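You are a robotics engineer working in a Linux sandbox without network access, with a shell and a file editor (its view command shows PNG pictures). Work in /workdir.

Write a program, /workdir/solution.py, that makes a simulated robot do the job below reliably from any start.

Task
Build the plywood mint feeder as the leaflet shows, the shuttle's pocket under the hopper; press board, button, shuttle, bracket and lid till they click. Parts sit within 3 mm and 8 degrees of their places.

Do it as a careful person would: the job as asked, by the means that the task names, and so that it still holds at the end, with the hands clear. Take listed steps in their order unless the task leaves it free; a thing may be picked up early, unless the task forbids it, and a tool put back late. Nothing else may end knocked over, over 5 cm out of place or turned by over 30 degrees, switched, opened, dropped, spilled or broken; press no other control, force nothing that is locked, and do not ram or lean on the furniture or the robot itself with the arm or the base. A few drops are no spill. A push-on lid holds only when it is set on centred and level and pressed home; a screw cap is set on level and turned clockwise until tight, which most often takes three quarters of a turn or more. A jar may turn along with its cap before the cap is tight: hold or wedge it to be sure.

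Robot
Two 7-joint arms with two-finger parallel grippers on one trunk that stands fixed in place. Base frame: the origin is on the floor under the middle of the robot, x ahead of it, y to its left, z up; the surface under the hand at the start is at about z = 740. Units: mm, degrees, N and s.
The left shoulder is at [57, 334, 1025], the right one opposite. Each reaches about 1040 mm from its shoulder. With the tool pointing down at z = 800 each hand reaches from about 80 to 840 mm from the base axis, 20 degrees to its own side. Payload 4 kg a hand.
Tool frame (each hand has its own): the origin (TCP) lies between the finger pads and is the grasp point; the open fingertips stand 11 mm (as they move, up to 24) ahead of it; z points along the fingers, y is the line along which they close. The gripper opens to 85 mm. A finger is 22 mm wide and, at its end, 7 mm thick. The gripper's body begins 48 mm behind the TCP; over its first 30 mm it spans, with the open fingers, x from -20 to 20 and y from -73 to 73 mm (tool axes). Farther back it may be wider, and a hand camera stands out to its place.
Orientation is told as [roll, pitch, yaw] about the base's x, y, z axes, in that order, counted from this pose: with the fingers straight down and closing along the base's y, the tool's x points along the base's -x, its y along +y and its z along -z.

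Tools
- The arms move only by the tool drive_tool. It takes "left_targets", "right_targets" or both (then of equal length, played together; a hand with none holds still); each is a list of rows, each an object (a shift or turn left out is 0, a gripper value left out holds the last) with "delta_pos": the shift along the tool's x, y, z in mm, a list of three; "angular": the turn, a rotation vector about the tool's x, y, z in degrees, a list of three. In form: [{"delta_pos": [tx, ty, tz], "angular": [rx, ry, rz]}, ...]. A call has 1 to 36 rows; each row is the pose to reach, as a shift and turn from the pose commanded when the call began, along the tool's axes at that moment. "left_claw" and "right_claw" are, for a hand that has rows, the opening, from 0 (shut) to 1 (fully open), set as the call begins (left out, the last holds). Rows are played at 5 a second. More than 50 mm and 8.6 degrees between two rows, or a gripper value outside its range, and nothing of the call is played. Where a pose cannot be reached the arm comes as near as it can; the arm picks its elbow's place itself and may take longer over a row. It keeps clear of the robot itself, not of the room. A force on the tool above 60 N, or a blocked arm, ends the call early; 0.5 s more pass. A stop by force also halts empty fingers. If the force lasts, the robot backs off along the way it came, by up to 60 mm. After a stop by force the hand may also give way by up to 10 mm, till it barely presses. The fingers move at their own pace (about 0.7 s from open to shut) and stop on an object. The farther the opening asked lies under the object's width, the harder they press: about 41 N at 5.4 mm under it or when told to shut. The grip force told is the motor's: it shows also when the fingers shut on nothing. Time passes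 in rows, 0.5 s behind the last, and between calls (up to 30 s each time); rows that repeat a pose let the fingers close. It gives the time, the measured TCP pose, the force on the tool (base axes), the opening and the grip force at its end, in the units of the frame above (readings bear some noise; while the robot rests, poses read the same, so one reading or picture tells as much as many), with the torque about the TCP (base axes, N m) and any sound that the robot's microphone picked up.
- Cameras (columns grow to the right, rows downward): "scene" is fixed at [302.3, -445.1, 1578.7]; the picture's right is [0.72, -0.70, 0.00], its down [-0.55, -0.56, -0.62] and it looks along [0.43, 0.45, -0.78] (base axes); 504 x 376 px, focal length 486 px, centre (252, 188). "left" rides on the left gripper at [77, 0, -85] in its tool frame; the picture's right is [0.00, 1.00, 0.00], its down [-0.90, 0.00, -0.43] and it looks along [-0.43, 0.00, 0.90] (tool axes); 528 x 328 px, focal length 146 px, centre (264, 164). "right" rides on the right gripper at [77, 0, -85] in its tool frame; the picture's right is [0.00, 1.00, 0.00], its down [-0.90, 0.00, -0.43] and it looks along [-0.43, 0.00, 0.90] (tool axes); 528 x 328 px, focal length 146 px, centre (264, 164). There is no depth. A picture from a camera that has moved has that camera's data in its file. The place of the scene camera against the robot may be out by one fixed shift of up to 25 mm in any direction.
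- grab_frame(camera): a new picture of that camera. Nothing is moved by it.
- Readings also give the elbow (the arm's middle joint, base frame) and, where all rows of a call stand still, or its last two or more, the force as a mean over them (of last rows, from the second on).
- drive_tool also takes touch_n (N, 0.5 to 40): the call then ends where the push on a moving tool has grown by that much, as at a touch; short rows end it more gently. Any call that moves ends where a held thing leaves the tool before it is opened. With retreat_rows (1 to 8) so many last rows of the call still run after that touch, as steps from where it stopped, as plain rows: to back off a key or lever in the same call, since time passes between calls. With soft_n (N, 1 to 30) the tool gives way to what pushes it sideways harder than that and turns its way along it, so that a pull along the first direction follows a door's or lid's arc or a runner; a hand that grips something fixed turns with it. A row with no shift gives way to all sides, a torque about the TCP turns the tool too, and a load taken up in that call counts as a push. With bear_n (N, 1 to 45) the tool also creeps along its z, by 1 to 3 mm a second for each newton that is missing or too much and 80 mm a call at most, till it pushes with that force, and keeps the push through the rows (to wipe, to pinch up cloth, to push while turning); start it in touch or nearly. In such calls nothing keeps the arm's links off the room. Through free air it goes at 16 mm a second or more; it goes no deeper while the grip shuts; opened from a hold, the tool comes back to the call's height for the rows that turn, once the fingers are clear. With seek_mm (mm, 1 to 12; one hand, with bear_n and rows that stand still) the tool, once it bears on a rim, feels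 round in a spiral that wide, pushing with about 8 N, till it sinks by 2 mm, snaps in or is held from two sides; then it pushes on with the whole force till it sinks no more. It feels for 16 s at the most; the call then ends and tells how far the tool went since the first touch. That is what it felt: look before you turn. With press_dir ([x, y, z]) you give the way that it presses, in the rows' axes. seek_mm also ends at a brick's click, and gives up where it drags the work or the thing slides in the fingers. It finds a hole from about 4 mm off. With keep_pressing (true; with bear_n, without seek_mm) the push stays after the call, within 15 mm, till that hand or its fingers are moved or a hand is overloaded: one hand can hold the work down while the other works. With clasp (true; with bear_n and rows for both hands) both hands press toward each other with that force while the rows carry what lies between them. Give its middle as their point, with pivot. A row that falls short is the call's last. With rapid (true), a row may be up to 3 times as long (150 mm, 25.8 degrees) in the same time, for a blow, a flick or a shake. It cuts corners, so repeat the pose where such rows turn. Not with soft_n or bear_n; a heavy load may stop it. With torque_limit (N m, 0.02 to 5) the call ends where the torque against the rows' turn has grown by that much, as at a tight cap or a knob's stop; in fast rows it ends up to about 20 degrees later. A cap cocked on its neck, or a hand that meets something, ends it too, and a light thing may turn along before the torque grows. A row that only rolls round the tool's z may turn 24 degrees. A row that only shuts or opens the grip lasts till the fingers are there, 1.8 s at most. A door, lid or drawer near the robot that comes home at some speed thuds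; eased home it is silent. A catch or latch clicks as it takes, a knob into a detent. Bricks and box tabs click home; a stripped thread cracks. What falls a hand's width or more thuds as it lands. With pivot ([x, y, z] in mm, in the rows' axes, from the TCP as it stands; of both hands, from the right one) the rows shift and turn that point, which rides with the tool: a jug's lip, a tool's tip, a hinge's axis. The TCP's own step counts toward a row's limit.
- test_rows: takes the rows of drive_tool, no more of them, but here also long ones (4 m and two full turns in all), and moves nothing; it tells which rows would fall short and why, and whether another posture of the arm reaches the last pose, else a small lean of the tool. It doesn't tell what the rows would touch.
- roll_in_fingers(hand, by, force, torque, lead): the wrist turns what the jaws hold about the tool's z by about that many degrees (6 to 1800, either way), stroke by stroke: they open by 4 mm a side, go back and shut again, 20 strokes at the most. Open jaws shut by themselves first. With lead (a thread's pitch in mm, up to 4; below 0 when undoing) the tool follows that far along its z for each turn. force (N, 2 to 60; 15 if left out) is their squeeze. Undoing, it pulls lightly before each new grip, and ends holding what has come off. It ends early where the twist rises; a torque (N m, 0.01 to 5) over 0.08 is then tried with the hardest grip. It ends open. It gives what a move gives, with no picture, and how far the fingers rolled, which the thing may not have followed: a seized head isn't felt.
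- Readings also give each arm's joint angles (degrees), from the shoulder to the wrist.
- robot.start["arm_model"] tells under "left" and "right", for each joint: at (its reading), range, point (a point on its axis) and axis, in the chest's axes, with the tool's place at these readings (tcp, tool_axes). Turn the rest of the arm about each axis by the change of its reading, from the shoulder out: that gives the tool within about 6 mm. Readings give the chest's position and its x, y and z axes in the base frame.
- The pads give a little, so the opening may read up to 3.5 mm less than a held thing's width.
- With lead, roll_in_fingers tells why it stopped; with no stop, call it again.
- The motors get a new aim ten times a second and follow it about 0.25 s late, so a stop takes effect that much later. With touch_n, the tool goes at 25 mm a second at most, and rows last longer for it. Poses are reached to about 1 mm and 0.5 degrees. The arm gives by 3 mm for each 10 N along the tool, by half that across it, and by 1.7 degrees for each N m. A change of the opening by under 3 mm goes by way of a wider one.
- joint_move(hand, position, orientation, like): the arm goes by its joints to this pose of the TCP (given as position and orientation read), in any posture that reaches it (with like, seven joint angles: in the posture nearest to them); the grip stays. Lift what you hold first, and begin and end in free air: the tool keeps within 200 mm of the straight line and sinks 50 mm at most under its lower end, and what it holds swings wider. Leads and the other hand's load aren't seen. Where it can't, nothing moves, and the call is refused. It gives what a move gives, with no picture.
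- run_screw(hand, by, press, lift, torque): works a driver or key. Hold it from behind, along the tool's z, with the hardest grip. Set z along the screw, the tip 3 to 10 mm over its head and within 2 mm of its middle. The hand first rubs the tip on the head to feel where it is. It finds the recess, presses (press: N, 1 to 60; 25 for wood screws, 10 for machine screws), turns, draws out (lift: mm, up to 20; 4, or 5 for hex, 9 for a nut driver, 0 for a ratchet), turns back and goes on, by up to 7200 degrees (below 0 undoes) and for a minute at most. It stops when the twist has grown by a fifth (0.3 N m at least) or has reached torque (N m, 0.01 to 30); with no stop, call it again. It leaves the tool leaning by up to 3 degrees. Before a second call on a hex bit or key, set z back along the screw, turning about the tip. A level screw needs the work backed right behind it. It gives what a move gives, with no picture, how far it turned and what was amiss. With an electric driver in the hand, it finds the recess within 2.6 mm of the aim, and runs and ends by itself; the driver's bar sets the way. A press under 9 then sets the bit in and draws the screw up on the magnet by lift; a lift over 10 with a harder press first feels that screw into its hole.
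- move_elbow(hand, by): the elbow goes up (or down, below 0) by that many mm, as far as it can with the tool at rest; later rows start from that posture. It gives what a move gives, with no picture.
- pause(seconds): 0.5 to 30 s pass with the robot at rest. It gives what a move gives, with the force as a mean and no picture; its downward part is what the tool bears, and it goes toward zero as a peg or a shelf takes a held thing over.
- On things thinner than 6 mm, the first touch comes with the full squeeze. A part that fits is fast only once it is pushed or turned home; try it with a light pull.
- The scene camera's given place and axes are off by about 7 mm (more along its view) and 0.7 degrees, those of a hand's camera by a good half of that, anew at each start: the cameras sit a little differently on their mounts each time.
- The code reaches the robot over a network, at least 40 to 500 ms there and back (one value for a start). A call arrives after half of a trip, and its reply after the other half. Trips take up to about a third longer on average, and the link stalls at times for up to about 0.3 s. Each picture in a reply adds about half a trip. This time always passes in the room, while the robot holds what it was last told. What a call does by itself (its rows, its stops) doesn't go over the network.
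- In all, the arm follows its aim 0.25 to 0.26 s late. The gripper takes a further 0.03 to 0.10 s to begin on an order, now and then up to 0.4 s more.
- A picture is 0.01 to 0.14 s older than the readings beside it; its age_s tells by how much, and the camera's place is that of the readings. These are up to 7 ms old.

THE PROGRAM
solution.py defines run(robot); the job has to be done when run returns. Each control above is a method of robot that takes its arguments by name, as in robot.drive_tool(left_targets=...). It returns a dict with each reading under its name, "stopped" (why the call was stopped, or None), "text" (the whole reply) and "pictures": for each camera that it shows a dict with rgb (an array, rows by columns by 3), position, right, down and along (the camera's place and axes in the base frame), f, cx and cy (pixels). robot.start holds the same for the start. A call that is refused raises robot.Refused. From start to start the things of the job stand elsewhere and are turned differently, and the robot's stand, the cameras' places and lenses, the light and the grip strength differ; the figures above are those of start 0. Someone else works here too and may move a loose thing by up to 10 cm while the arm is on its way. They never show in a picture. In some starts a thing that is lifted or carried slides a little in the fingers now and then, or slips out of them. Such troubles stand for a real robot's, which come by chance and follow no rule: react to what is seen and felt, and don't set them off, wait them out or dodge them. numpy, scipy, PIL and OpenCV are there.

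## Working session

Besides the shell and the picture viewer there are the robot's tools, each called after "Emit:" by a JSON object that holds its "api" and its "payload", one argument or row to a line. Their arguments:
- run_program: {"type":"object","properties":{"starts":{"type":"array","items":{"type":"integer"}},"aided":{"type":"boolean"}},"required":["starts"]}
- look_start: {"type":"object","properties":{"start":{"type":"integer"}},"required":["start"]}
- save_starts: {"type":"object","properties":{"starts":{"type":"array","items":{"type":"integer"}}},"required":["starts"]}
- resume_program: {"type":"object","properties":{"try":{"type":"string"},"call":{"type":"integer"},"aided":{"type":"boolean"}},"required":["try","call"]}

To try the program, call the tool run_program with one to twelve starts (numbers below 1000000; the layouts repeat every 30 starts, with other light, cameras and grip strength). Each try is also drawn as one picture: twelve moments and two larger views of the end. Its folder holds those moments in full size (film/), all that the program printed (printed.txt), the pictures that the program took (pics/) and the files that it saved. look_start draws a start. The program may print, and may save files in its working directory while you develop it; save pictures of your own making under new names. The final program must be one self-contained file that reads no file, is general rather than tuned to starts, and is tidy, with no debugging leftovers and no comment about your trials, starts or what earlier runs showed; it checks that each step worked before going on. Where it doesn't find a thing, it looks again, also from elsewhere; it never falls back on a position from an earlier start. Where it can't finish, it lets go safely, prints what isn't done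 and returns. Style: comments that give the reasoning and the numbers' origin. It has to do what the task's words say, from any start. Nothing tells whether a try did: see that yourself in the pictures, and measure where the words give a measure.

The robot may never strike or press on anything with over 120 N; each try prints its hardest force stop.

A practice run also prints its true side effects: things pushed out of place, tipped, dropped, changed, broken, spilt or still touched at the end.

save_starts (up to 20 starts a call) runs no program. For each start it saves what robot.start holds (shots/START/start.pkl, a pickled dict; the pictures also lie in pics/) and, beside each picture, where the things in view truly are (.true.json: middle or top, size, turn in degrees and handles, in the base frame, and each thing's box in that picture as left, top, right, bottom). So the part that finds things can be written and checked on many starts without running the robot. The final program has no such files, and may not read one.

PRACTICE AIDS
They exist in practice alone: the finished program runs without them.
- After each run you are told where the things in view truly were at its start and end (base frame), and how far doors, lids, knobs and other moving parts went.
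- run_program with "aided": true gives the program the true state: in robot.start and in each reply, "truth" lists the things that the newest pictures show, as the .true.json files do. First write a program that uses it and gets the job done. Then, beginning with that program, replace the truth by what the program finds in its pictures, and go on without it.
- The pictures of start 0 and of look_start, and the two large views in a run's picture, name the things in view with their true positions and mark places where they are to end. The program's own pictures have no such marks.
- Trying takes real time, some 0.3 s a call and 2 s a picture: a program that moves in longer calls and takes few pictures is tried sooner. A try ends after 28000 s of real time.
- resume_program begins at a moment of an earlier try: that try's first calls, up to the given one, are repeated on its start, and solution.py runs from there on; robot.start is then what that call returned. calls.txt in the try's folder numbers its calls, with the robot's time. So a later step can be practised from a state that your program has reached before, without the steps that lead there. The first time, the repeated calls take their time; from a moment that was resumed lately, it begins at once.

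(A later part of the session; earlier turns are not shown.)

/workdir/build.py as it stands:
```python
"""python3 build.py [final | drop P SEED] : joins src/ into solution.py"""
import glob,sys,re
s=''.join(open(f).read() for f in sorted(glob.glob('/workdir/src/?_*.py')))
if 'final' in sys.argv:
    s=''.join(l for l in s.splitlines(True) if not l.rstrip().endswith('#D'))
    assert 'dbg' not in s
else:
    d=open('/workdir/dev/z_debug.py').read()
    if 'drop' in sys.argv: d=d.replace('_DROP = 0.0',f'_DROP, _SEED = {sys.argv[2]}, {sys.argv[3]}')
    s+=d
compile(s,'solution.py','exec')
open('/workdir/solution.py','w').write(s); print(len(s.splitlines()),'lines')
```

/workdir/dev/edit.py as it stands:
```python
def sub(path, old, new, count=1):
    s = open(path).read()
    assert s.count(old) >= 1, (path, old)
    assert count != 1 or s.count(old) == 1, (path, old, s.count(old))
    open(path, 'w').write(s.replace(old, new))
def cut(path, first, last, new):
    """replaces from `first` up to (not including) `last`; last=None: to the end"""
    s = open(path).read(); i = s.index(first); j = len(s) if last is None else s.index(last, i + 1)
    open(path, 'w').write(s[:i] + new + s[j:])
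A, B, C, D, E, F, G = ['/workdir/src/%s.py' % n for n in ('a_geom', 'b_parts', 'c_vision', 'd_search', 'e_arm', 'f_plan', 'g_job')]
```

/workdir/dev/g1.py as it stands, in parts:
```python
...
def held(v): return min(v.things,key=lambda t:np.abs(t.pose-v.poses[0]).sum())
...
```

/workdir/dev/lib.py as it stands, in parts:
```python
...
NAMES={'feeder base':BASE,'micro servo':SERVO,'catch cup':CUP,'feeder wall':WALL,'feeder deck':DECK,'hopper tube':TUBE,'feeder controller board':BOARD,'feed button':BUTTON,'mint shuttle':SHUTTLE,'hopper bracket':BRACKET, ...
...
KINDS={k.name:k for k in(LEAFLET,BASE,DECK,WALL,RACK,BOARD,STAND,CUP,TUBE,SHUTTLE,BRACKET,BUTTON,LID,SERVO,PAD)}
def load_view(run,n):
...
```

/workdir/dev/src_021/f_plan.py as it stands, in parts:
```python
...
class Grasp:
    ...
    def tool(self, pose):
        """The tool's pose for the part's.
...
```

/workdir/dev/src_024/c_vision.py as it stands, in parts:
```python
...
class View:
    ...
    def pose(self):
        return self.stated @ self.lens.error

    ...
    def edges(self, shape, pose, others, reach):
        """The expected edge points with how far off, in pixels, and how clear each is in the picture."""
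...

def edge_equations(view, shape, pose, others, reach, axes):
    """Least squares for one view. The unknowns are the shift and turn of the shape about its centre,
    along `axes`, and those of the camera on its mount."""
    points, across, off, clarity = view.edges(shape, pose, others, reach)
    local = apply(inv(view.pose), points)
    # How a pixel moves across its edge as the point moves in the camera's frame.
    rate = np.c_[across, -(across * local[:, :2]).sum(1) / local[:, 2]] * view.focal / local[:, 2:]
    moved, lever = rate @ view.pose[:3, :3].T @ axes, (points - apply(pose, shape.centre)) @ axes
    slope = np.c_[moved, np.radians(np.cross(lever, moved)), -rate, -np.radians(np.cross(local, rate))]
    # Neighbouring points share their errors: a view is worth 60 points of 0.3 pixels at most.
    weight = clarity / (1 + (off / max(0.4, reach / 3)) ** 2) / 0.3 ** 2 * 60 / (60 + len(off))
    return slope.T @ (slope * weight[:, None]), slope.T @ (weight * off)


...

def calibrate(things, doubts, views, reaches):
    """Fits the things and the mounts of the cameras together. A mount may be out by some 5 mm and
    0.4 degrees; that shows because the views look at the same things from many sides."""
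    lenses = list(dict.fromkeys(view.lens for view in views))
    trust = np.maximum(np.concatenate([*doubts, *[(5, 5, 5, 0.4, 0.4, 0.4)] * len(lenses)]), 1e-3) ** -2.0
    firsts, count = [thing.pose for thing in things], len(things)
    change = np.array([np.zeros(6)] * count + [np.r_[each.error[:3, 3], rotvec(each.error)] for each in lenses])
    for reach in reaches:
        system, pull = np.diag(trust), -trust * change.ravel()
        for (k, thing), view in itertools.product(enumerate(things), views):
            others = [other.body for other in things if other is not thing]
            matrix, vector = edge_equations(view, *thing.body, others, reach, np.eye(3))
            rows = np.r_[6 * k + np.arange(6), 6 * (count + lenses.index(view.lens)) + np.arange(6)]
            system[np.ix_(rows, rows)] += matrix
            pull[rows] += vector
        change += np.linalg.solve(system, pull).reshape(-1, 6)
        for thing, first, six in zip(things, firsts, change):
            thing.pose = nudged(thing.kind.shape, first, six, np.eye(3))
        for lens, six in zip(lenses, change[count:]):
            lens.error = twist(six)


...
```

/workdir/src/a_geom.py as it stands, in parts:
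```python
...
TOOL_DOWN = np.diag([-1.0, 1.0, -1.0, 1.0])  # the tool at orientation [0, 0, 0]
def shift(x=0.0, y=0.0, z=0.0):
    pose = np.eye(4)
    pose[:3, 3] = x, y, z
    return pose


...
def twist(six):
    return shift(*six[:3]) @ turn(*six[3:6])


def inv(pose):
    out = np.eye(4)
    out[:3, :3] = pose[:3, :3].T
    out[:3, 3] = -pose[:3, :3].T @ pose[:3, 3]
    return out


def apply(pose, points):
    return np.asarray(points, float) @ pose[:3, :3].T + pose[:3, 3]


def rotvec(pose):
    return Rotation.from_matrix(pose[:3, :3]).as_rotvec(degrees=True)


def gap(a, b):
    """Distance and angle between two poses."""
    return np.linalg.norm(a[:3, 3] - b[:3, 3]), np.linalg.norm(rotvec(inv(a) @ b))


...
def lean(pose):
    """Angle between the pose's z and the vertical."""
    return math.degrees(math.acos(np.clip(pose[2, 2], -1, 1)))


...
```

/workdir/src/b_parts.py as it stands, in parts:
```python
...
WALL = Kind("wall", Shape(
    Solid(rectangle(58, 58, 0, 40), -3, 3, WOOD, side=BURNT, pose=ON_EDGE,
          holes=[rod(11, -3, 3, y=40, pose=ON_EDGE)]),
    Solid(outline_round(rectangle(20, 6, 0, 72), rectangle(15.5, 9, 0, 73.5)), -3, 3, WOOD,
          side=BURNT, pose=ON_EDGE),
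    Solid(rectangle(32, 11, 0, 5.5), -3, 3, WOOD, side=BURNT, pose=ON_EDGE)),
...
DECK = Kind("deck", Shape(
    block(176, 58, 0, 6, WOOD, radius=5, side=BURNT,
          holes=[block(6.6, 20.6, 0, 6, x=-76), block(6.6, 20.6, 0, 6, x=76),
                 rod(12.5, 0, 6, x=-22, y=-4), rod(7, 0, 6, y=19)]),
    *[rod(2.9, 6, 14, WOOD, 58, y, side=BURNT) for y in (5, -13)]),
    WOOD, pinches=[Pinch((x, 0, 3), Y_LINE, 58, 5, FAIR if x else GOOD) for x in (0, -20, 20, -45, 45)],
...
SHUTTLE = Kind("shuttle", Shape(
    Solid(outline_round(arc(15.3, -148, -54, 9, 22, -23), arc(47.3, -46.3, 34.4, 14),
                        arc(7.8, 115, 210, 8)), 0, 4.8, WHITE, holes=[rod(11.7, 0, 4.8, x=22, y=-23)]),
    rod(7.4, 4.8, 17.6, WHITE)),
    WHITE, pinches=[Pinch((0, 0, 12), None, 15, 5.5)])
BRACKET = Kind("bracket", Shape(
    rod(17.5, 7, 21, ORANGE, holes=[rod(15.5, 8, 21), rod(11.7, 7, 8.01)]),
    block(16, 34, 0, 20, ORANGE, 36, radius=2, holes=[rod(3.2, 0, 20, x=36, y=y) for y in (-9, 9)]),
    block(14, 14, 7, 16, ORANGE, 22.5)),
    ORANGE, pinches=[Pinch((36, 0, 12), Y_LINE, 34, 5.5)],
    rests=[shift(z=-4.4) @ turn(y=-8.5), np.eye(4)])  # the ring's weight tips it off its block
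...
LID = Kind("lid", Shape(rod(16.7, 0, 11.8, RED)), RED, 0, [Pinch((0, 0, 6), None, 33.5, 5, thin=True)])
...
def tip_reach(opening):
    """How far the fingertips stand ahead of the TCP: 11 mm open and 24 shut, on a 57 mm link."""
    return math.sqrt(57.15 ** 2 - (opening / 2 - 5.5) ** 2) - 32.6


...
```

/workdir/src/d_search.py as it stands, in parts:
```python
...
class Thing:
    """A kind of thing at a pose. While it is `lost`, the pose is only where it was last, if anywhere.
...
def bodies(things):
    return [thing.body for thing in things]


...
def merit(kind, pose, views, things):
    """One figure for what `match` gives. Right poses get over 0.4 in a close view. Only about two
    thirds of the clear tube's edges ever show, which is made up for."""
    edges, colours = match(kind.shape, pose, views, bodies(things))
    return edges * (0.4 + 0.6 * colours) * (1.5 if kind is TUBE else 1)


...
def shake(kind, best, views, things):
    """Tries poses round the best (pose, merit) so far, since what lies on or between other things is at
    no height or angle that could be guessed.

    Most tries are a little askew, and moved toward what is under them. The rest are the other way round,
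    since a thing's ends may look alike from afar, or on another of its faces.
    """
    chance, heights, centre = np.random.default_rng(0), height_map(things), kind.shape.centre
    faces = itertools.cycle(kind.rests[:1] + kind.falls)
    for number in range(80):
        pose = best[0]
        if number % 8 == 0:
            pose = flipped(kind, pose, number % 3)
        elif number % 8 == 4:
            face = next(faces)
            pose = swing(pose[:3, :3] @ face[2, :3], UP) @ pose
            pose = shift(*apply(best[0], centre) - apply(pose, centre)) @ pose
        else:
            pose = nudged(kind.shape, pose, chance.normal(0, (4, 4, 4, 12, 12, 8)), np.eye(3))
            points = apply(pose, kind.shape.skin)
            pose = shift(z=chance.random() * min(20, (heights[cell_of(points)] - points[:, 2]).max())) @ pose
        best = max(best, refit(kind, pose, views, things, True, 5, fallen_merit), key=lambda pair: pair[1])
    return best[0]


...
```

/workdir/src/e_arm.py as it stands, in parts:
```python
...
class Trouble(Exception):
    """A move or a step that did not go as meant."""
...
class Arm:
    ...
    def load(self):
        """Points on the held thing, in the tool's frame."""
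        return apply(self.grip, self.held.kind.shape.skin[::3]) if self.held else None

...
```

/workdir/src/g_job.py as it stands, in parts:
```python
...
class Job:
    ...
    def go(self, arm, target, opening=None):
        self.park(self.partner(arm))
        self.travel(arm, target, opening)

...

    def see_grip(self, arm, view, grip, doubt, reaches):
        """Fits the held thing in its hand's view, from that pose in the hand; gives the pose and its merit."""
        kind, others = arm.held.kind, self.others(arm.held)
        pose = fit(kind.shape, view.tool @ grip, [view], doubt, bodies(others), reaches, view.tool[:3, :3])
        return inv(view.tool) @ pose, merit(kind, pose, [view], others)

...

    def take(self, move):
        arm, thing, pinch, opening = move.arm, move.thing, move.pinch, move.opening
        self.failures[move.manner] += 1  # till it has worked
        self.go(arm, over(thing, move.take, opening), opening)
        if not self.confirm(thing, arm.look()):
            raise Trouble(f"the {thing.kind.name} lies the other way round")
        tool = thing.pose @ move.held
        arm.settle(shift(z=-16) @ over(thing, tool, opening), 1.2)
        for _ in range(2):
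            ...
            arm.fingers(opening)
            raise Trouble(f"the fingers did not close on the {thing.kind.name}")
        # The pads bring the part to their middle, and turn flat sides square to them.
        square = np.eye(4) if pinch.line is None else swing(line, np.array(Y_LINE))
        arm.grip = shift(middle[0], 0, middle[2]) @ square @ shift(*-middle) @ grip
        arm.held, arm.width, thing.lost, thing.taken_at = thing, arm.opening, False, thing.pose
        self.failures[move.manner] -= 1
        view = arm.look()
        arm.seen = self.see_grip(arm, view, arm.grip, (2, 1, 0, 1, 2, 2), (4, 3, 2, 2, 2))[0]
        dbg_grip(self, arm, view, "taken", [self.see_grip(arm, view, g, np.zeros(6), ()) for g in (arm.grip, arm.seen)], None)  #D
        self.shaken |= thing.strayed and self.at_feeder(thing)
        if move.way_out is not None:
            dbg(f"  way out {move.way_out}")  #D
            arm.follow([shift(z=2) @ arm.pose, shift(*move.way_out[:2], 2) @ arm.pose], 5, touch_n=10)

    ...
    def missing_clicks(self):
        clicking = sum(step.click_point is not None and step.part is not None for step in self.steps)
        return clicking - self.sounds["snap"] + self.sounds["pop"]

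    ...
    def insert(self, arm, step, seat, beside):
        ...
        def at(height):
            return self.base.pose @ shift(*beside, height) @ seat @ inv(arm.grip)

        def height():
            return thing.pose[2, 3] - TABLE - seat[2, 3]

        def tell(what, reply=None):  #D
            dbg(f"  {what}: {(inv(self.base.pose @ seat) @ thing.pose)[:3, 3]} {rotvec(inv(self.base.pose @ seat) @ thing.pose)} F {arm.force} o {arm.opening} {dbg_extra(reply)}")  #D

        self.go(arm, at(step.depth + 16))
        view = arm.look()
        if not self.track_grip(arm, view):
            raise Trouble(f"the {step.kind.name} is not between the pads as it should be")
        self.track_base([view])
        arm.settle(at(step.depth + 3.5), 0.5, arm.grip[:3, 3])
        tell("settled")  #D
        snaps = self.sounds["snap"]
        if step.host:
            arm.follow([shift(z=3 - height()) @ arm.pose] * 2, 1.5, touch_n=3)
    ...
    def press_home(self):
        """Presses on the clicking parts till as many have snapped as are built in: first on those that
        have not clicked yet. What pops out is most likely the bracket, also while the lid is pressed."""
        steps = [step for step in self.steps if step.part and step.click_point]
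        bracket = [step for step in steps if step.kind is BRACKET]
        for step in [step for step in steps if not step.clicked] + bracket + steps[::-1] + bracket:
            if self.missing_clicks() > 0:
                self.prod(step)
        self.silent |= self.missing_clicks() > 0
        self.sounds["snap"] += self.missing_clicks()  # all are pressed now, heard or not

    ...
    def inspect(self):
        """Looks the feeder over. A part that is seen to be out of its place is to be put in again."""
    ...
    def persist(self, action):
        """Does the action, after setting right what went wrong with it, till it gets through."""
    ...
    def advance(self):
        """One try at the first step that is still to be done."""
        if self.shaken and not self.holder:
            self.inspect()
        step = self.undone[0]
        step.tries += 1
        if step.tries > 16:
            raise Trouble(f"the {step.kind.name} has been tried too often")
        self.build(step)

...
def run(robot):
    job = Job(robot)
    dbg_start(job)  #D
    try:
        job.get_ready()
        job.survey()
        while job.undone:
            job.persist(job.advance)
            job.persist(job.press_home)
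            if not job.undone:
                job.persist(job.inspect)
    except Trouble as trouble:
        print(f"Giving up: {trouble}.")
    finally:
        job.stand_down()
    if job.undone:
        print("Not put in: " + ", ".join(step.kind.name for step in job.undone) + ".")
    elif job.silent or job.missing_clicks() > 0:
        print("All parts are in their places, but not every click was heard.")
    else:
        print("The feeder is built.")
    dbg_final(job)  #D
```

```bash
cd /workdir; python3 - <<'EOF'
exec(open('/workdir/dev/edit.py').read())
cut(C,'def edge_equations(','def calibrate(','''def edge_equations(view, shape, pose, others, reach, frame):
    """Least squares for one view. The unknowns are the shift and turn of the shape in that frame, and
    those of the camera on its mount."""
    points, across, off, clarity = view.edges(shape, pose, others, reach)
    local = apply(inv(view.pose), points)
    # How a pixel moves across its edge as the point moves in the camera's frame.
    rate = np.c_[across, -(across * local[:, :2]).sum(1) / local[:, 2]] * view.focal / local[:, 2:]
    moved, lever = rate @ view.pose[:3, :3].T @ frame[:3, :3], apply(inv(frame), points)
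    slope = np.c_[moved, np.radians(np.cross(lever, moved)), -rate, -np.radians(np.cross(local, rate))]
    # Neighbouring points share their errors: a view is worth 60 points of 0.3 pixels at most.
    weight = clarity / (1 + (off / max(0.4, reach / 3)) ** 2) / 0.3 ** 2 * 60 / (60 + len(off))
    return slope.T @ (slope * weight[:, None]), slope.T @ (weight * off)


def centred(shape, pose):
    """The robot's axes, at the shape's centre."""
    return shift(*apply(pose, shape.centre))


def nudged(pose, change, frame):
    return frame @ twist(change) @ inv(frame) @ pose


def fit(shape, pose, views, doubt, others=(), reaches=(6, 4, 3, 2, 2), frame=None):
    """Moves the pose till the shape's edges lie on those in the views.

    `doubt` is how far the given pose may be out, in shifts along and turns about the frame's axes.
    Each round looks for the edges within its reach, in pixels.
    """
    frame = centred(shape, pose) if frame is None else frame
    trust, change = np.maximum(doubt, 1e-3) ** -2.0, np.zeros(6)
    for reach in reaches:
        system, pull, now = np.diag(trust), -trust * change, nudged(pose, change, frame)
        for view in views:
            matrix, vector = edge_equations(view, shape, now, others, reach, frame @ shift(*change[:3]))
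            system, pull = system + matrix[:6, :6], pull + vector[:6]
        change += np.linalg.solve(system, pull)
    return nudged(pose, change, frame)


''')
sub(C,'edge_equations(view, *thing.body, others, reach, np.eye(3))','edge_equations(view, *thing.body, others, reach, centred(*thing.body))')
sub(C,'nudged(thing.kind.shape, first, six, np.eye(3))','nudged(first, six, centred(thing.kind.shape, first))')
sub(D,'nudged(kind.shape, pose, chance.normal(0, (4, 4, 4, 12, 12, 8)), np.eye(3))','nudged(pose, chance.normal(0, (4, 4, 4, 12, 12, 8)), centred(kind.shape, pose))')
EOF
grep -n "fit(" src/*.py | grep -v "refit(\|misfit(" | cut -c1-170
cat > dev/gr.py <<'EOF'
exec(open('/workdir/dev/lib.py').read())
import re
# gr.py k n: all grip hypotheses for the stored first hover views -> /tmp/gr_k.pkl
def pairs():
    out=[]
    for f in sorted(glob.glob('/workdir/runs/0[2-9]*/log.txt')):
        run=f.split('/')[-2]; taken=None
        for m in re.finditer(r'grip (taken|hover) (\w+) .*\n\(v(\d+)\)',open(f).read()):
            if m[1]=='taken': taken=(m[2],int(m[3]))
            elif taken and taken[0]==m[2]: out.append((run,m[2],taken[1],int(m[3]))); taken=None
    return out
def true_in_tool(v,kind):
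    c=apply(v.poses[0],kind.shape.centre); ts=[t for t in v.truth or [] if NAMES.get(t['name']) is kind]
    if not ts: return None
    t=min(ts,key=lambda t:np.linalg.norm(t['centre']-c))
    return (apply(inv(v.tool),np.array(t['centre'],float)),t['tilt']-lean(v.poses[0])) if np.linalg.norm(t['centre']-c)<25 else None
def others_of(v,kind):
    mine=min([t for t in v.things if t.kind is kind],key=lambda t:gap(t.pose,v.poses[0])[0]); return [t for t in v.things if t is not mine]
if sys.argv[0].endswith('gr.py'):
  res=[]
  for run,name,a,b in pairs()[int(sys.argv[1])::int(sys.argv[2])]:
    kind=KINDS[name]; va,vb=load_view(run,a),load_view(run,b); ta,tb=true_in_tool(va,kind),true_in_tool(vb,kind)
    if ta is None or tb is None: continue
    others=others_of(vb,kind); seen=vb.poses[0]; pads=vb.tool@shift(z=tip_reach(vb.d['opening'])-6); cen=centred(kind.shape,seen); cen[:3,:3]=vb.tool[:3,:3]
    def H(start,doubt,reaches,frame):
        p=nudged(seen,np.array(start,float),pads); p=fit(kind.shape,p,[vb],doubt,bodies(others),reaches,frame)
        d=inv(vb.tool)@p; s=inv(vb.tool)@seen
        return dict(m=merit(kind,p,[vb],others),dc=apply(d,kind.shape.centre)-apply(s,kind.shape.centre),ang=rotvec(d@inv(s))[1],pad=(inv(pads)@p@inv(seen)@pads)[:3,3])
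    R=(8,6,4,3,2,2); r=(4,3,2,2); h={}
    h['still']=H([0]*6,np.zeros(6),(),pads); h['slid']=H([0]*6,(0,0,3,0,0,0),R,cen); h['turned']=H([0]*6,(3,0,2,0,5,0),R,cen)
    for z in (0,4,8,12,16):
        h['s',z]=H([0,0,z,0,0,0],(0,0,2,0,0,0),r,pads)
        for t in (-14,-7,0,7,14): h['t',z,t]=H([0,0,z,0,t,0],(0.3,0,2,0,4,0),r,pads)
    ref=merit(kind,va.tool@inv(vb.tool)@seen,[va],others_of(va,kind))
    res.append(dict(id=f'{run}:{name}:{b}',name=name,dc=tb[0]-ta[0],dt=tb[1]-ta[1],h=h,ref=ref,tilt=lean(vb.tool@TOOL_DOWN),tilt0=lean(va.tool@TOOL_DOWN)))
  pickle.dump(res,open(f'/tmp/gr_{sys.argv[1]}.pkl','wb')); print(len(res))
EOF
export OMP_NUM_THREADS=1; time (python3 dev/gr.py 0 2 & python3 dev/gr.py 1 2; wait)
```

```text
src/c_vision.py:242:def fit(shape, pose, views, doubt, others=(), reaches=(6, 4, 3, 2, 2), frame=None):
src/d_search.py:165:    pose = fit(kind.shape, pose, views, doubt_of(kind, pose, doubt, loose), bodies(things),
src/d_search.py:203:    return fit(LEAFLET.shape, pose, views, (10, 10, 0, 0, 0, 3), reaches=(8, 5, 3))
src/d_search.py:258:            pose = fit(shape, pose, near, doubt_of(kind, pose, 6, fallen), bodies(things),
src/g_job.py:214:            pose = fit(kind.shape, pose, [view], doubt_of(kind, pose, 3) * (1, 1, 0.1, 0.5, 0.5, 1), bodies(others))
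src/g_job.py:239:        pose = fit(kind.shape, view.tool @ grip, [view], doubt, bodies(others), reaches, view.tool[:3, :3])
src/g_job.py:362:        pose = fit(BASE.shape, self.base.pose, views, (3, 3, 0, 0, 0, 2), bodies(others))
309
310
real	7m11.847s
user	12m16.657s
sys	0m2.364s
```

```bash
cd /workdir; cat > /tmp/g.py <<'EOF'
import pickle,numpy as np,collections
np.set_printoptions(precision=1,suppress=True,linewidth=200)
R=sum((pickle.load(open(f'/tmp/gr_{k}.pkl','rb')) for k in (0,1)),[])
def old(r):
    h=r['h']; still,slid,turned=h['still'],h['slid'],h['turned']
    return turned if slid['m']<min(.5,turned['m']-.2) else slid if slid['m']>still['m']+.09 else still
def best(r,k): return max((v for key,v in r['h'].items() if key[0]==k and isinstance(key,tuple)),key=lambda v:v['m'])
def fmt(v): return f"{v['m']:.2f} {v['dc'][::2]} a{v['ang']:.0f}"
if __name__=='__main__':
  print('truly moved')
  for r in R:
    if np.linalg.norm(r['dc'][::2])>2.6 and abs(r['tilt']-r['tilt0'])<25 or abs(r['dt'])>3.5:
        print(f"{r['id'][2:]:24s} T{r['dc'][::2]} t{r['dt']:.0f} ref {r['ref']:.2f} still {r['h']['still']['m']:.2f} | old {fmt(old(r))} | s {fmt(best(r,'s'))} | t {fmt(best(r,'t'))}".replace('_start',':'))
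  print('unmoved: gains')
  for name in sorted({r['name'] for r in R}):
    U=[r for r in R if r['name']==name and np.linalg.norm(r['dc'][::2])<2 and abs(r['dt'])<2.5]
    gs=[best(r,'s')['m']-r['h']['still']['m'] for r in U if abs(best(r,'s')['dc'][2])>2]
    gt=[best(r,'t')['m']-r['h']['still']['m'] for r in U if np.linalg.norm(best(r,'t')['dc'])>2 or abs(best(r,'t')['ang'])>4]
    print(name,len(U),'still min/med',np.round(np.percentile([r['h']['still']['m'] for r in U],[0,10,50]),2).tolist(),'far slid',np.round(sorted(gs)[::-1][:4],2).tolist(),'far turned',np.round(sorted(gt)[::-1][:5],2).tolist())
EOF
python3 /tmp/g.py
```

```text
truly moved
1:12:bracket:47     T[1.6 2.4] t3 ref 0.61 still 0.51 | old 0.51 [0. 0.] a-0 | s 0.53 [-0.   0.8] a0 | t 0.68 [-0.3  2.3] a3
1:17:base:3         T[1.6 4.8] t1 ref 0.83 still 0.30 | old 0.75 [1.3 6.1] a0 | s 0.42 [0.  6.6] a0 | t 0.75 [1.3 6.2] a0
2:14:wall:27        T[0.2 2.8] t0 ref 0.70 still 0.49 | old 0.70 [-0.   3.8] a0 | s 0.70 [-0.  4.] a-0 | t 0.76 [-2.3  9.9] a1
2:2:servo:22        T[-0.8 -0. ] t-6 ref 0.43 still 0.25 | old 0.25 [-0. -0.] a-0 | s 0.26 [-0.  1.] a-0 | t 0.32 [-0.5  0.2] a5
2:7:shuttle:48      T[3.5 5.3] t20 ref 0.47 still 0.14 | old 0.14 [0. 0.] a0 | s 0.25 [0.  8.4] a0 | t 0.51 [3.1 5.6] a22
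3:5:button:24       T[0.2 0.6] t4 ref 0.46 still 0.41 | old 0.41 [-0. -0.] a0 | s 0.38 [-0.   0.2] a0 | t 0.40 [0.1 0.2] a1
3:8:board:15        T[0.6 0.1] t6 ref 0.78 still 0.56 | old 0.56 [-0. -0.] a0 | s 0.57 [ 0.  -0.4] a0 | t 0.57 [ 0.2 -0.6] a0
3:9:button:25       T[-1.  -0.6] t-4 ref 0.74 still 0.67 | old 0.67 [ 0. -0.] a-0 | s 0.68 [-0.   0.3] a-0 | t 0.75 [-2.   2.8] a-1
4:11:servo:38       T[0.5 0.4] t-4 ref 0.48 still 0.27 | old 0.27 [0. 0.] a0 | s 0.26 [ 0.  -0.2] a0 | t 0.39 [ 0.2 -0.3] a4
4:17:bracket:112    T[-0.  -0.1] t4 ref 0.51 still 0.66 | old 0.66 [-0. -0.] a0 | s 0.65 [ 0.  -0.1] a-0 | t 0.72 [ 0.8 -1. ] a0
4:4:button:36       T[ 0.3 -0.2] t13 ref 0.36 still 0.29 | old 0.29 [-0.  0.] a-0 | s 0.30 [ 0.  -0.5] a0 | t 0.42 [-1.8  2.2] a-12
4:6:board:15        T[-0. -0.] t10 ref 0.26 still 0.19 | old 0.19 [0. 0.] a0 | s 0.21 [-0.  -1.3] a0 | t 0.26 [ 1.7 -1.3] a8
4:6:button:36       T[0.3 0.4] t14 ref 0.49 still 0.33 | old 0.33 [-0. -0.] a0 | s 0.34 [-0.  -0.4] a0 | t 0.57 [-2.   2.8] a-8
5:30:base:3         T[0.1 5.3] t1 ref 0.65 still 0.10 | old 0.66 [0.4 5.4] a-1 | s 0.52 [0.  6.1] a-0 | t 0.66 [0.4 5.4] a-1
5:39:wall:27        T[-0.4  6.2] t0 ref 0.72 still 0.46 | old 0.66 [-0.   6.8] a0 | s 0.65 [-0.   6.9] a0 | t 0.75 [-2.1 12.7] a1
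5:41:servo:26       T[-0.6 -0. ] t-4 ref 0.59 still 0.30 | old 0.30 [-0. -0.] a0 | s 0.30 [0. 0.] a0 | t 0.49 [ 0.5 -3.6] a13
5:45:button:8       T[0.8 0.9] t-5 ref 0.31 still 0.38 | old 0.38 [ 0. -0.] a0 | s 0.39 [-0.  -0.2] a0 | t 0.45 [-0.  0.] a3
5:45:tube:47        T[-0.6 12.1] t-0 ref 0.90 still 0.10 | old 0.10 [ 0. -0.] a-0 | s 0.45 [ 0.  11.4] a-0 | t 0.45 [ 1.  11.7] a2
5:47:bracket:54     T[1.2 0.1] t5 ref 0.49 still 0.62 | old 0.62 [ 0. -0.] a0 | s 0.63 [ 0.  -0.2] a-0 | t 0.72 [ 1.5 -2. ] a-0
1:11:servo:30       T[ 0.6 -0.5] t-4 ref 0.47 still 0.28 | old 0.28 [ 0. -0.] a-0 | s 0.36 [-0.   1.6] a-0 | t 0.40 [ 0.4 -0.4] a4
1:13:bracket:56     T[-0.4  0.1] t4 ref 0.50 still 0.49 | old 0.49 [-0. -0.] a0 | s 0.50 [-0.  -0.1] a0 | t 0.51 [-0.1  0. ] a2
1:14:tube:56        T[-9.3 15.4] t-2 ref 0.06 still 0.07 | old 0.16 [0.  1.4] a-0 | s 0.39 [ 0.  12.8] a0 | t 0.50 [ 0.8 13.6] a2
1:17:button:24      T[0.6 0.7] t-4 ref 0.56 still 0.46 | old 0.46 [-0. -0.] a-0 | s 0.47 [-0.  -0.3] a0 | t 0.49 [0. 0.] a1
1:7:wall:114        T[-3.3 20. ] t-3 ref 0.82 still 0.28 | old 0.52 [-0.  17.6] a0 | s 0.57 [-0.  18.8] a0 | t 0.79 [-2.  19.2] a-3
1:8:bracket:47      T[ 0.3 -0. ] t4 ref 0.52 still 0.46 | old 0.46 [-0. -0.] a-0 | s 0.46 [-0.  -0.1] a0 | t 0.52 [-0.8 -0.3] a-2
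2:18:bracket:50     T[-0.1  4.3] t8 ref 0.61 still 0.32 | old 0.69 [-0.4  5.7] a7 | s 0.34 [-0.   0.8] a0 | t 0.67 [0.8 4.5] a7
2:2:bracket:118     T[0.6 2.9] t4 ref 0.59 still 0.20 | old 0.67 [0.7 2.5] a-5 | s 0.38 [0.  3.5] a-0 | t 0.67 [0.6 2.8] a-5
3:4:cup:25          T[-0.2 -1.1] t-5 ref 0.42 still 0.52 | old 0.68 [-0.  2.] a0 | s 0.68 [-0.  2.] a-0 | t 0.82 [-1.4  0.9] a-8
4:12:servo:75       T[-0.5  2. ] t-4 ref 0.47 still 0.25 | old 0.42 [-0.   1.9] a0 | s 0.42 [-0.   1.8] a0 | t 0.42 [-0.4  2.7] a1
5:30:servo:26       T[0.2 3.1] t-3 ref 0.40 still 0.11 | old 0.36 [-0.   3.6] a0 | s 0.37 [-0.  4.] a0 | t 0.39 [-0.6  4.6] a1
5:45:board:3        T[-0.1  3.4] t3 ref 0.75 still 0.15 | old 0.37 [0.  4.5] a-0 | s 0.39 [-0.   6.3] a0 | t 0.48 [-0.6  5.3] a-3
5:47:servo:29       T[-0.5  0.3] t-4 ref 0.55 still 0.40 | old 0.40 [-0. -0.] a0 | s 0.38 [-0.   0.3] a0 | t 0.40 [-0.7  4.9] a-17
unmoved: gains
base 35 still min/med [0.59, 0.65, 0.74] far slid [] far turned []
board 54 still min/med [0.23, 0.42, 0.53] far slid [] far turned [0.28, 0.01]
bracket 32 still min/med [0.41, 0.54, 0.62] far slid [] far turned []
button 39 still min/med [0.21, 0.29, 0.43] far slid [] far turned [0.19, 0.16, 0.15, 0.11, 0.08]
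cup 45 still min/med [0.33, 0.41, 0.51] far slid [] far turned [0.09]
deck 56 still min/med [0.56, 0.74, 0.82] far slid [] far turned []
lid 39 still min/med [0.35, 0.45, 0.63] far slid [] far turned [0.33, 0.29, 0.27, 0.23, 0.23]
servo 45 still min/med [0.18, 0.25, 0.38] far slid [0.01] far turned [0.17, 0.17, 0.15, 0.15, 0.15]
shuttle 46 still min/med [0.06, 0.17, 0.32] far slid [] far turned [0.34, 0.2, 0.2, 0.18, 0.17]
tube 42 still min/med [0.28, 0.45, 0.6] far slid [] far turned [0.27, 0.06, 0.04]
wall 124 still min/med [0.34, 0.58, 0.71] far slid [0.04, -0.01] far turned [0.26, 0.2, 0.15, 0.13, 0.13]
```

```bash
cd /workdir; cat > /tmp/g2.py <<'EOF'
exec(open('/tmp/g.py').read().split("if __name__")[0])
for r in R:
    s,t=best(r,'s'),best(r,'t')
    if np.linalg.norm(r['dc'][::2])<2 and abs(r['dt'])<2.5 and t['m']-s['m']>.16 and (np.linalg.norm(t['dc'])>2 or abs(t['ang'])>4):
        print(f"{r['id'][2:]:24s} T{r['dc'][::2]} t{r['dt']:.0f} ref {r['ref']:.2f} still {r['h']['still']['m']:.2f} | s {fmt(s)} | t {fmt(t)} pad {t['pad'][::2]} tilt {r['tilt0']:.0f}/{r['tilt']:.0f}".replace('_start',':'))
EOF
python3 /tmp/g2.py
```

```text
2:16:lid:67         T[-0.2 -0.2] t-1 ref 0.60 still 0.42 | s 0.43 [-0.   0.4] a0 | t 0.75 [-1.4  2.3] a-11 pad [-0.7  3.3] tilt 15/15
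3:8:tube:73         T[0.6 0.3] t-2 ref 0.51 still 0.70 | s 0.72 [-0.  -0.3] a0 | t 0.97 [-1.1  2.5] a2 pad [-1.3  1.9] tilt 39/60
4:13:lid:100        T[0.4 0.4] t-2 ref 0.63 still 0.51 | s 0.51 [-0.   0.1] a0 | t 0.73 [-2.5  5.2] a-29 pad [-1.8  5.6] tilt 0/0
4:19:wall:75        T[ 0.5 -0.4] t0 ref 0.45 still 0.34 | s 0.39 [-0.   1.6] a-0 | t 0.61 [-4.1 11.9] a1 pad [-4.4 11.9] tilt 10/1
4:4:lid:154         T[-0.1 -0.4] t-1 ref 0.72 still 0.60 | s 0.60 [-0. -0.] a0 | t 0.77 [-0.   0.9] a-14 pad [0.5 1.7] tilt 15/15
5:32:shuttle:43     T[0.1 0.2] t-1 ref 0.55 still 0.06 | s 0.10 [-0.   0.8] a-0 | t 0.40 [-6.9 21.1] a-22 pad [-3.4 27.9] tilt 15/15
5:37:lid:55         T[ 0.2 -0. ] t0 ref 0.55 still 0.43 | s 0.46 [-0.   0.5] a-0 | t 0.73 [-0.4  1.1] a-8 pad [-0.1  1.8] tilt 15/15
5:39:lid:58         T[-0.1 -0.8] t-2 ref 0.63 still 0.60 | s 0.61 [-0.  -0.1] a0 | t 0.84 [-0.4  1.2] a-14 pad [0.2 2.4] tilt 15/15
5:43:lid:66         T[-0.6  0.3] t-1 ref 0.66 still 0.58 | s 0.58 [-0.   0.2] a-0 | t 0.75 [-2.1  2.5] a-2 pad [-2.   2.5] tilt 1/1
1:16:lid:70         T[0.6 0.1] t-2 ref 0.59 still 0.50 | s 0.52 [-0.   0.4] a0 | t 0.77 [-0.8  1.8] a-13 pad [-0.1  2.9] tilt 15/15
1:8:lid:59          T[ 0.4 -0.1] t-1 ref 0.47 still 0.61 | s 0.61 [-0.  -0.1] a0 | t 0.84 [-1.6  2.3] a2 pad [-1.6  2.3] tilt 0/0
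3:10:board:15       T[ 0.2 -0.4] t-1 ref 0.50 still 0.23 | s 0.28 [-0.   0.8] a0 | t 0.52 [ 1.  -2.7] a4 pad [-0.1 -3.5] tilt 25/25
4:19:servo:52       T[-1. -0.] t0 ref 0.42 still 0.40 | s 0.40 [-0. -0.] a0 | t 0.57 [-1.2  0.6] a5 pad [-1.4  1. ] tilt 4/60
5:37:button:8       T[0.1 0. ] t0 ref 0.47 still 0.21 | s 0.24 [-0.   0.6] a-0 | t 0.40 [-4.4  4.7] a-16 pad [-2.6  6.7] tilt 15/15
```

```bash
cd /workdir; python3 - <<'EOF'
exec(open('/workdir/dev/edit.py').read())
cut(G,'    def see_grip(','    def take(','''    def see_grip(self, arm, view, grip, doubt, start=np.zeros(6)):
        """Fits the held thing in its hand's view, from that pose in the hand; gives the pose and its merit.
        The doubt and the change to start from count from the pads, which hold it near their ends."""
        kind, others = arm.held.kind, self.others(arm.held)
        pads = view.tool @ shift(z=tip_reach(arm.opening) - 6)
        pose = fit(kind.shape, nudged(view.tool @ grip, start, pads), [view], doubt, bodies(others), (4, 3, 2, 2), pads)
        return inv(view.tool) @ pose, merit(kind, pose, [view], others)

    def track_grip(self, arm, view):
        """Follows a part that has slid along the fingers or that its weight has turned between the pads,
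        and tells whether it shows there at all. Light and background alone favour a slid pose by up to
        0.08, and a turned one by up to 0.14 more."""
        def best(doubt, slides, turns):
            return max((self.see_grip(arm, view, arm.seen, doubt, np.array([0, 0, z, 0, angle, 0]))
                        for z in slides for angle in turns), key=lambda option: option[1])

        kind = arm.held.kind
        still, slid = best(np.zeros(6), [0], [0]), best((0, 0, 2, 0, 0, 0), range(0, 17, 4), [0])
        seen = slid if slid[1] > still[1] + 0.09 else still
        weight = apply(arm.seen, kind.weight) - (0, 0, tip_reach(arm.opening) - 6)
        lever = np.cross(weight, -view.tool[2, :3])[1]
        turned = slid  #D
        if abs(lever) > 5:
            turned = best((0, 0, 2, 0, 4, 0), (0, 4, 8), np.sign(lever) * np.array([4, 12, 20]))
            if turned[1] > slid[1] + 0.15 and lever * rotvec(turned[0] @ inv(arm.seen))[1] > 0:
                seen = turned
        dbg_grip(self, arm, view, "hover", [still, slid, turned], seen)  #D
        arm.grip, arm.seen = seen[0] @ inv(arm.seen) @ arm.grip, seen[0]
        arm.held.pose = arm.pose @ arm.grip
        return seen[1] > (0.25 if kind in (WALL, DECK, BRACKET, LID) else 0.04)

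''')
sub(G,'''arm.seen = self.see_grip(arm, view, arm.grip, (2, 1, 0, 1, 2, 2), (4, 3, 2, 2, 2))[0]''','''arm.seen = self.see_grip(arm, view, arm.grip, (2, 1, 0, 1, 2, 2))[0]''')
sub(G,'''self.see_grip(arm, view, g, np.zeros(6), ())''','''self.see_grip(arm, view, g, np.zeros(6))''')
EOF
cat > dev/gr2.py <<'EOF'
exec(open('/workdir/dev/gr.py').read().split("if sys.argv[0]")[0])
# gr2.py k n: the program's own tracker on the stored pairs, from the taken view on
res=[]; log={}
def dbg_grip(job,arm,view,tag,options,chosen): log['o']=options; log['c']=[o is chosen for o in options].index(True)
class Fake(Job):
    def __init__(s): pass
    def others(s,t): return s.o
for run,name,a,b in pairs()[int(sys.argv[1])::int(sys.argv[2])]:
    kind=KINDS[name]; va,vb=load_view(run,a),load_view(run,b); ta,tb=true_in_tool(va,kind),true_in_tool(vb,kind)
    if ta is None or tb is None: continue
    class arm: pass
    job=Fake(); arm.held=Thing(kind); arm.opening=vb.d['opening']; arm.grip=g0=inv(va.tool)@va.poses[0]; arm.pose=vb.tool
    job.o=others_of(va,kind); arm.seen,ref=job.see_grip(arm,va,arm.grip,(2,1,0,1,2,2)); job.o=others_of(vb,kind)
    ok=job.track_grip(arm,vb); c=kind.shape.centre
    res.append(dict(id=f'{run}:{name}:{b}'.replace('_start',':')[2:],name=name,dc=tb[0]-ta[0],dt=tb[1]-ta[1],ref=ref,ok=ok,m=[round(float(o[1]),2) for o in log['o']],c=log['c'],
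        est=apply(arm.grip,c)-apply(g0,c),ang=rotvec(arm.grip@inv(g0))[1],err=tb[0]-apply(arm.grip,c)))
pickle.dump(res,open(f'/tmp/gr2_{sys.argv[1]}.pkl','wb'))
EOF
export OMP_NUM_THREADS=1; time (python3 dev/gr2.py 0 2 & python3 dev/gr2.py 1 2; wait)
cat > /tmp/g3.py <<'EOF'
import pickle,numpy as np
np.set_printoptions(precision=1,suppress=True,linewidth=200)
R=sum((pickle.load(open(f'/tmp/gr2_{k}.pkl','rb')) for k in (0,1)),[])
for r in R:
    if np.linalg.norm(r['est'])>1.6 or not r['ok'] or np.linalg.norm(r['dc'][::2])>2.6: print(f"{r['id']:20s} T{r['dc'][::2]} t{r['dt']:.0f} ref {r['ref']:.2f} {r['m']} c{r['c']} est{r['est'][::2]} a{r['ang']:.0f} err{r['err']} {'' if r['ok'] else 'NOT OK'}")
for n in sorted({r['name'] for r in R}): print(n,np.round(np.percentile([r['m'][r['c']] for r in R if r['name']==n],[0,3,10]),2).tolist(),end='; ')
EOF
python3 /tmp/g3.py
```

```text
1:12:bracket:47      T[1.6 2.4] t3 ref 0.59 [0.49, 0.52, 0.63] c0 est[0. 0.] a0 err[-0.1 -1.3  1.6] 
1:17:base:3          T[1.6 4.8] t1 ref 0.83 [0.31, 0.42, 0.42] c1 est[0.  6.7] a0 err[ 2.4 -0.1 -1.2] 
2:14:wall:27         T[0.2 2.8] t0 ref 0.74 [0.49, 0.69, 0.69] c1 est[-0.   3.7] a-0 err[-0.1 -0.2 -0.9] 
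2:7:shuttle:48       T[3.5 5.3] t20 ref 0.47 [0.14, 0.24, 0.5] c2 est[3.4 4.8] a23 err[-0.9  0.9  0.9] 
4:19:wall:75         T[ 0.5 -0.4] t0 ref 0.30 [0.21, 0.28, 0.28] c0 est[-0.  0.] a-0 err[ 0.8  0.3 -0.7] NOT OK
5:30:base:3          T[0.1 5.3] t1 ref 0.66 [0.11, 0.5, 0.59] c1 est[0. 6.] a-0 err[ 0.  -0.5 -0.8] 
5:39:wall:27         T[-0.4  6.2] t0 ref 0.73 [0.44, 0.63, 0.63] c1 est[-0.   6.6] a-0 err[-1.8 -0.8  0.1] 
5:45:tube:47         T[-0.6 12.1] t-0 ref 0.90 [0.11, 0.44, 0.44] c1 est[ 0.  11.5] a-0 err[-0.2  0.8 -0.2] 
1:14:tube:56         T[-9.3 15.4] t-2 ref 0.01 [0.04, 0.34, 0.34] c1 est[ 0. 10.] a0 err[-11.8   0.2   3.5] 
1:17:bracket:69      T[-0.1  1.7] t3 ref 0.61 [0.35, 0.53, 0.69] c2 est[0.1 2.1] a-3 err[-0.1  0.4 -0.5] 
1:7:wall:114         T[-3.3 20. ] t-3 ref 0.81 [0.25, 0.58, 0.7] c1 est[-0.  18.9] a0 err[-3.3 -0.8  1. ] 
2:18:bracket:50      T[-0.1  4.3] t8 ref 0.62 [0.31, 0.35, 0.64] c2 est[1.4 3.9] a7 err[-0.7  0.4 -0.7] 
2:2:bracket:118      T[0.6 2.9] t4 ref 0.58 [0.21, 0.38, 0.65] c2 est[0.1 3.6] a-6 err[ 1.1  0.7 -1.2] 
3:10:board:15        T[ 0.2 -0.4] t-1 ref 0.49 [0.24, 0.27, 0.52] c2 est[ 1.1 -2.8] a4 err[-1.2  0.2  2.6] 
3:4:cup:25           T[-0.2 -1.1] t-5 ref 0.41 [0.52, 0.69, 0.82] c1 est[-0.  2.] a-0 err[-0.7  0.8 -1.2] 
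4:12:servo:75        T[-0.5  2. ] t-4 ref 0.45 [0.23, 0.41, 0.41] c1 est[-0.   2.1] a0 err[-0.9 -0.  -0.3] 
5:30:servo:26        T[0.2 3.1] t-3 ref 0.38 [0.13, 0.41, 0.41] c1 est[-0.   4.1] a0 err[ 0.3 -0.4 -0.5] 
5:45:board:3         T[-0.1  3.4] t3 ref 0.75 [0.15, 0.39, 0.46] c1 est[-0.   6.3] a0 err[-0.5 -0.5 -2.5] 
base [0.42, 0.51, 0.67]; board [0.18, 0.34, 0.41]; bracket [0.42, 0.45, 0.49]; button [0.21, 0.27, 0.29]; cup [0.33, 0.36, 0.4]; deck [0.48, 0.65, 0.74]; lid [0.35, 0.43, 0.49]; servo [0.16, 0.22, 0.26]; shuttle [0.05, 0.11, 0.2]; tube [0.23, 0.29, 0.38]; wall [0.21, 0.47, 0.58]; 
real	2m1.404s
user	3m43.808s
sys	0m1.412s
```

```bash
cd /workdir; python3 - <<'EOF'
exec(open('/workdir/dev/edit.py').read())
sub(G,'''        return seen[1] > (0.25 if kind in (WALL, DECK, BRACKET, LID) else 0.04)
''','''        # Small parts are mostly behind the fingers, and the shuttle is as pale as the deck under it.
        return kind is SHUTTLE or max(seen[1], slid[1]) > (0.25 if kind in (WALL, DECK, BRACKET, LID) else 0.1)
''')
sub(G,'''        self.go(arm, at(step.depth + 16))
''','''        if self.missing_clicks() > 0:
            raise Trouble("a part has popped out")
        self.go(arm, at(step.depth + 16))
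''')
sub(G,'''        """One try at the first step that is still to be done."""
        if self.shaken and not self.holder:
            self.inspect()
''','''        """One try at the first step that is still to be done, once those before it are sound."""
        if not self.holder:
            if self.shaken:
                self.inspect()
            self.press_home()
''')
sub(G,'''            job.persist(job.press_home)
            if not job.undone:
                job.persist(job.inspect)
''','''            if not job.undone:
                job.persist(job.press_home)
                job.persist(job.inspect)
''')
EOF
grep -n "deck" runs/025_start31/log.txt | cut -c1-200 | head -12; grep -B3 -A3 "TROUBLE the base" runs/025_start3[13]/log.txt runs/025_start47/log.txt -h | cut -c1-170
```

```text
2:[80/39] found deck 0.75
7:[80/39] found deck stand 0.00
73:(v33)(v34)[426/196] confirm deck [0.78, 0.72] moved [0.6 0.7] False <T [-0.2  0.5  0. ] y-0 t23/24>
74:(v35)[430/198] take deck right tilt 23/1 pinch 6.6 w 40 cost 7.5 off [-0.1 -0.1  0.1]
76:[433/200] TROUBLE the fingers did not close on the deck
77:[454/209] find again deck 0.80 (array([ 614.1, -393.3,  746.6]), 107, 12) <T [ 0.5 -0.1 -0.5] y1 t13/12>
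78:(v36)(v37)(v38)[483/211] confirm deck [0.78, 0.63, 0.66] moved [0.3 1.1] False <T [ 0.5 -0.4 -0.2] y0 t13/13>
79:(v39)[487/213] take deck right tilt 12/1 pinch 5.5 w 6 cost 6.9 off [-0.6  0.2  0.2]
80:[489/215]   grip taken deck o 6.0 f 35.9 0.73 | 0.79 [ 0.2 -0.5  0. ] [-0.1  0.3 -0.2] <T [ 0.2 -0.2  0.4] y0 t13/13>
81:(v40)[493/218]   grip hover deck o 6.0 f 36.4 0.69 | 0.71 [-0.   0.   0.2] [ 0.  0. -0.] | 0.71 [-0.   0.   0.3] [ 0.  0. -0.] <T [-0.1  0.2  0.1] y-0 t1/0>
82:(v41)[499/220] set down deck lean 0 off [ 1.3 -0.4 -0.1] force [-1.6  1.   5.8]
83:[502/223] confirm deck [0.72, 0.56, 0.61] moved [0.6 0.7] False <T [ 0.2 -0.  -0.2] y-0 t0/1>
[80/39] found servo 0.55
[80/39] found bracket pad 0.20
[122/44] confirm base [0.03] moved [1.5 0.5] True <T [-54.4  30.6  -0.5] y-6 t0/0>
(v1)[122/44] TROUBLE the base is not where it was
[144/53] find again base 0.72 (array([516.1, -54.7, 740. ]), -90, 0) <T [-0.1 -0.3 -0.5] y-0 t0/0>
(v2)(v3)(v4)[161/58] confirm board [0.66, 0.52] moved [0.4 0.1] False <T [ 0.5 -0.2  0. ] y-0 t0/0>
(v5)[165/60] take board left tilt 0/0 pinch 1.5 w 54 cost 2.2 off [0.4 0.2 0.3]
--
[77/39] found servo 0.68
[77/39] found bracket pad 0.69
[121/44] confirm base [0.04] moved [1.5 0.7] True <T [ 13.9 -48.5  -0.5] y1 t0/0>
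(v1)[121/44] TROUBLE the base is not where it was
[137/52] find again base 0.86 (array([ 707.9, -178.8,  740. ]), 90, 0) <T [ 0.1 -0.2 -0.5] y0 t0/0>
(v2)(v3)(v4)[144/54] confirm base [0.84, 0.73] moved [0.6 0. ] False <T [ 0.3 -0.8 -0.5] y0 t0/0>
(v5)[148/56] take base right tilt 0/0 pinch 0.0 w 18 cost 0.7 off [-0.6 -0.   0.4]
--
[73/39] found servo 0.42
[73/39] found bracket pad 0.50
[114/44] confirm base [0.07] moved [3.4 0.2] True <T [89.  -0.8 -0.5] y-1 t0/0>
(v1)[114/44] TROUBLE the base is not where it was
[134/53] find again base 0.86 (array([744.5, -58.3, 740. ]), -91, 0) <T [-0.5 -0.7 -0.5] y-0 t0/0>
(v2)(v3)(v4)[146/56] confirm base [0.77, 0.64] moved [0.3 0. ] False <T [-0.8 -0.7 -0.5] y-0 t0/0>
(v5)[150/58] take base right tilt 30/30 pinch 1.5 w 29 cost 2.7 off [ 0.5 -0.4 -0.2]
```

```bash
cd /workdir; sed -n 75p runs/025_start31/log.txt | cut -c1-150; python3 dev/zoom.py 3 420 130 025_start31:deck:35 36 39 2>&1 | tail -3; cp /tmp/a.png /tmp/b.png;  grep -h "found deck stand" runs/02[2-5]_*/log.txt | awk '{printf "%s ", $5}'; echo; grep -h "confirm deck" runs/02[2-5]_*/log.txt | grep -o "t[0-9]*/[0-9]*>" | sort | uniq -c | sort -rn | head -30 | tr '\n' ' '
```

```text
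[431/199]   opening 0.0 for 40.44975708830752
0.48 0.50 0.55 0.57 0.45 0.54 0.49 0.19 0.00 0.37 0.00 0.17 0.47 0.52 0.35 0.49 0.00 0.45 0.00 0.60 0.53 0.33 0.16 0.50 0.51 0.00 0.46 0.00 0.48 0.10 0.39 0.49 0.65 0.55 0.39 0.12 
     37 t0/0>       4 t0/1>       3 t6/6>       3 t4/4>       2 t4/2>       2 t14/14>       1 t9/8>       1 t9/7>       1 t8/8>       1 t7/7>       1 t5/5>       1 t44/43>       1 t43/43>       1 t43/41>       1 t4/5>       1 t29/153>       1 t23/24>       1 t23/22>       1 t22/159>       1 t21/1>       1 t21/17>       1 t2/2>       1 t177/177>       1 t15/15>       1 t15/14>       1 t14/15>       1 t13/13>       1 t11/11>       1 t0/7>       1 t0/2> 
```

View /tmp/b.png

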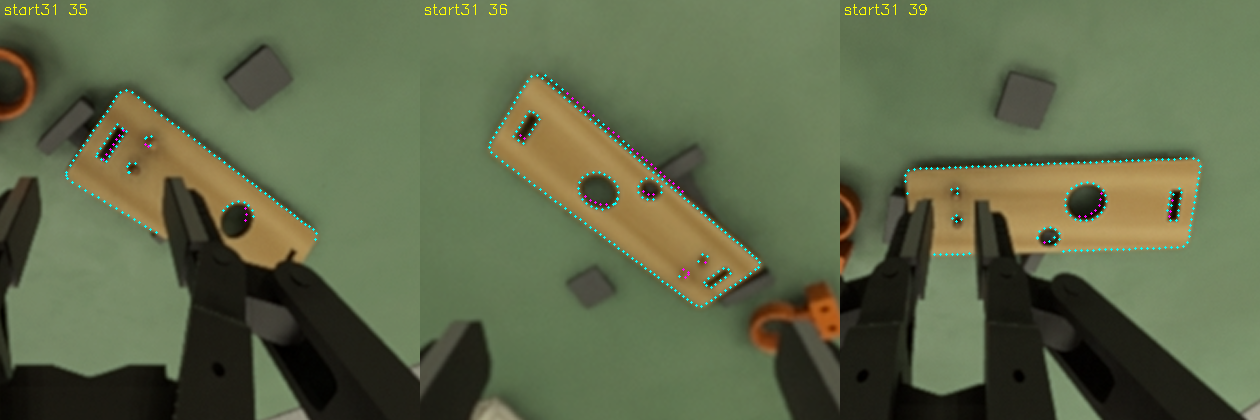

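```bash
cd /workdir; python3 build.py
```

```text
2402 lines
```

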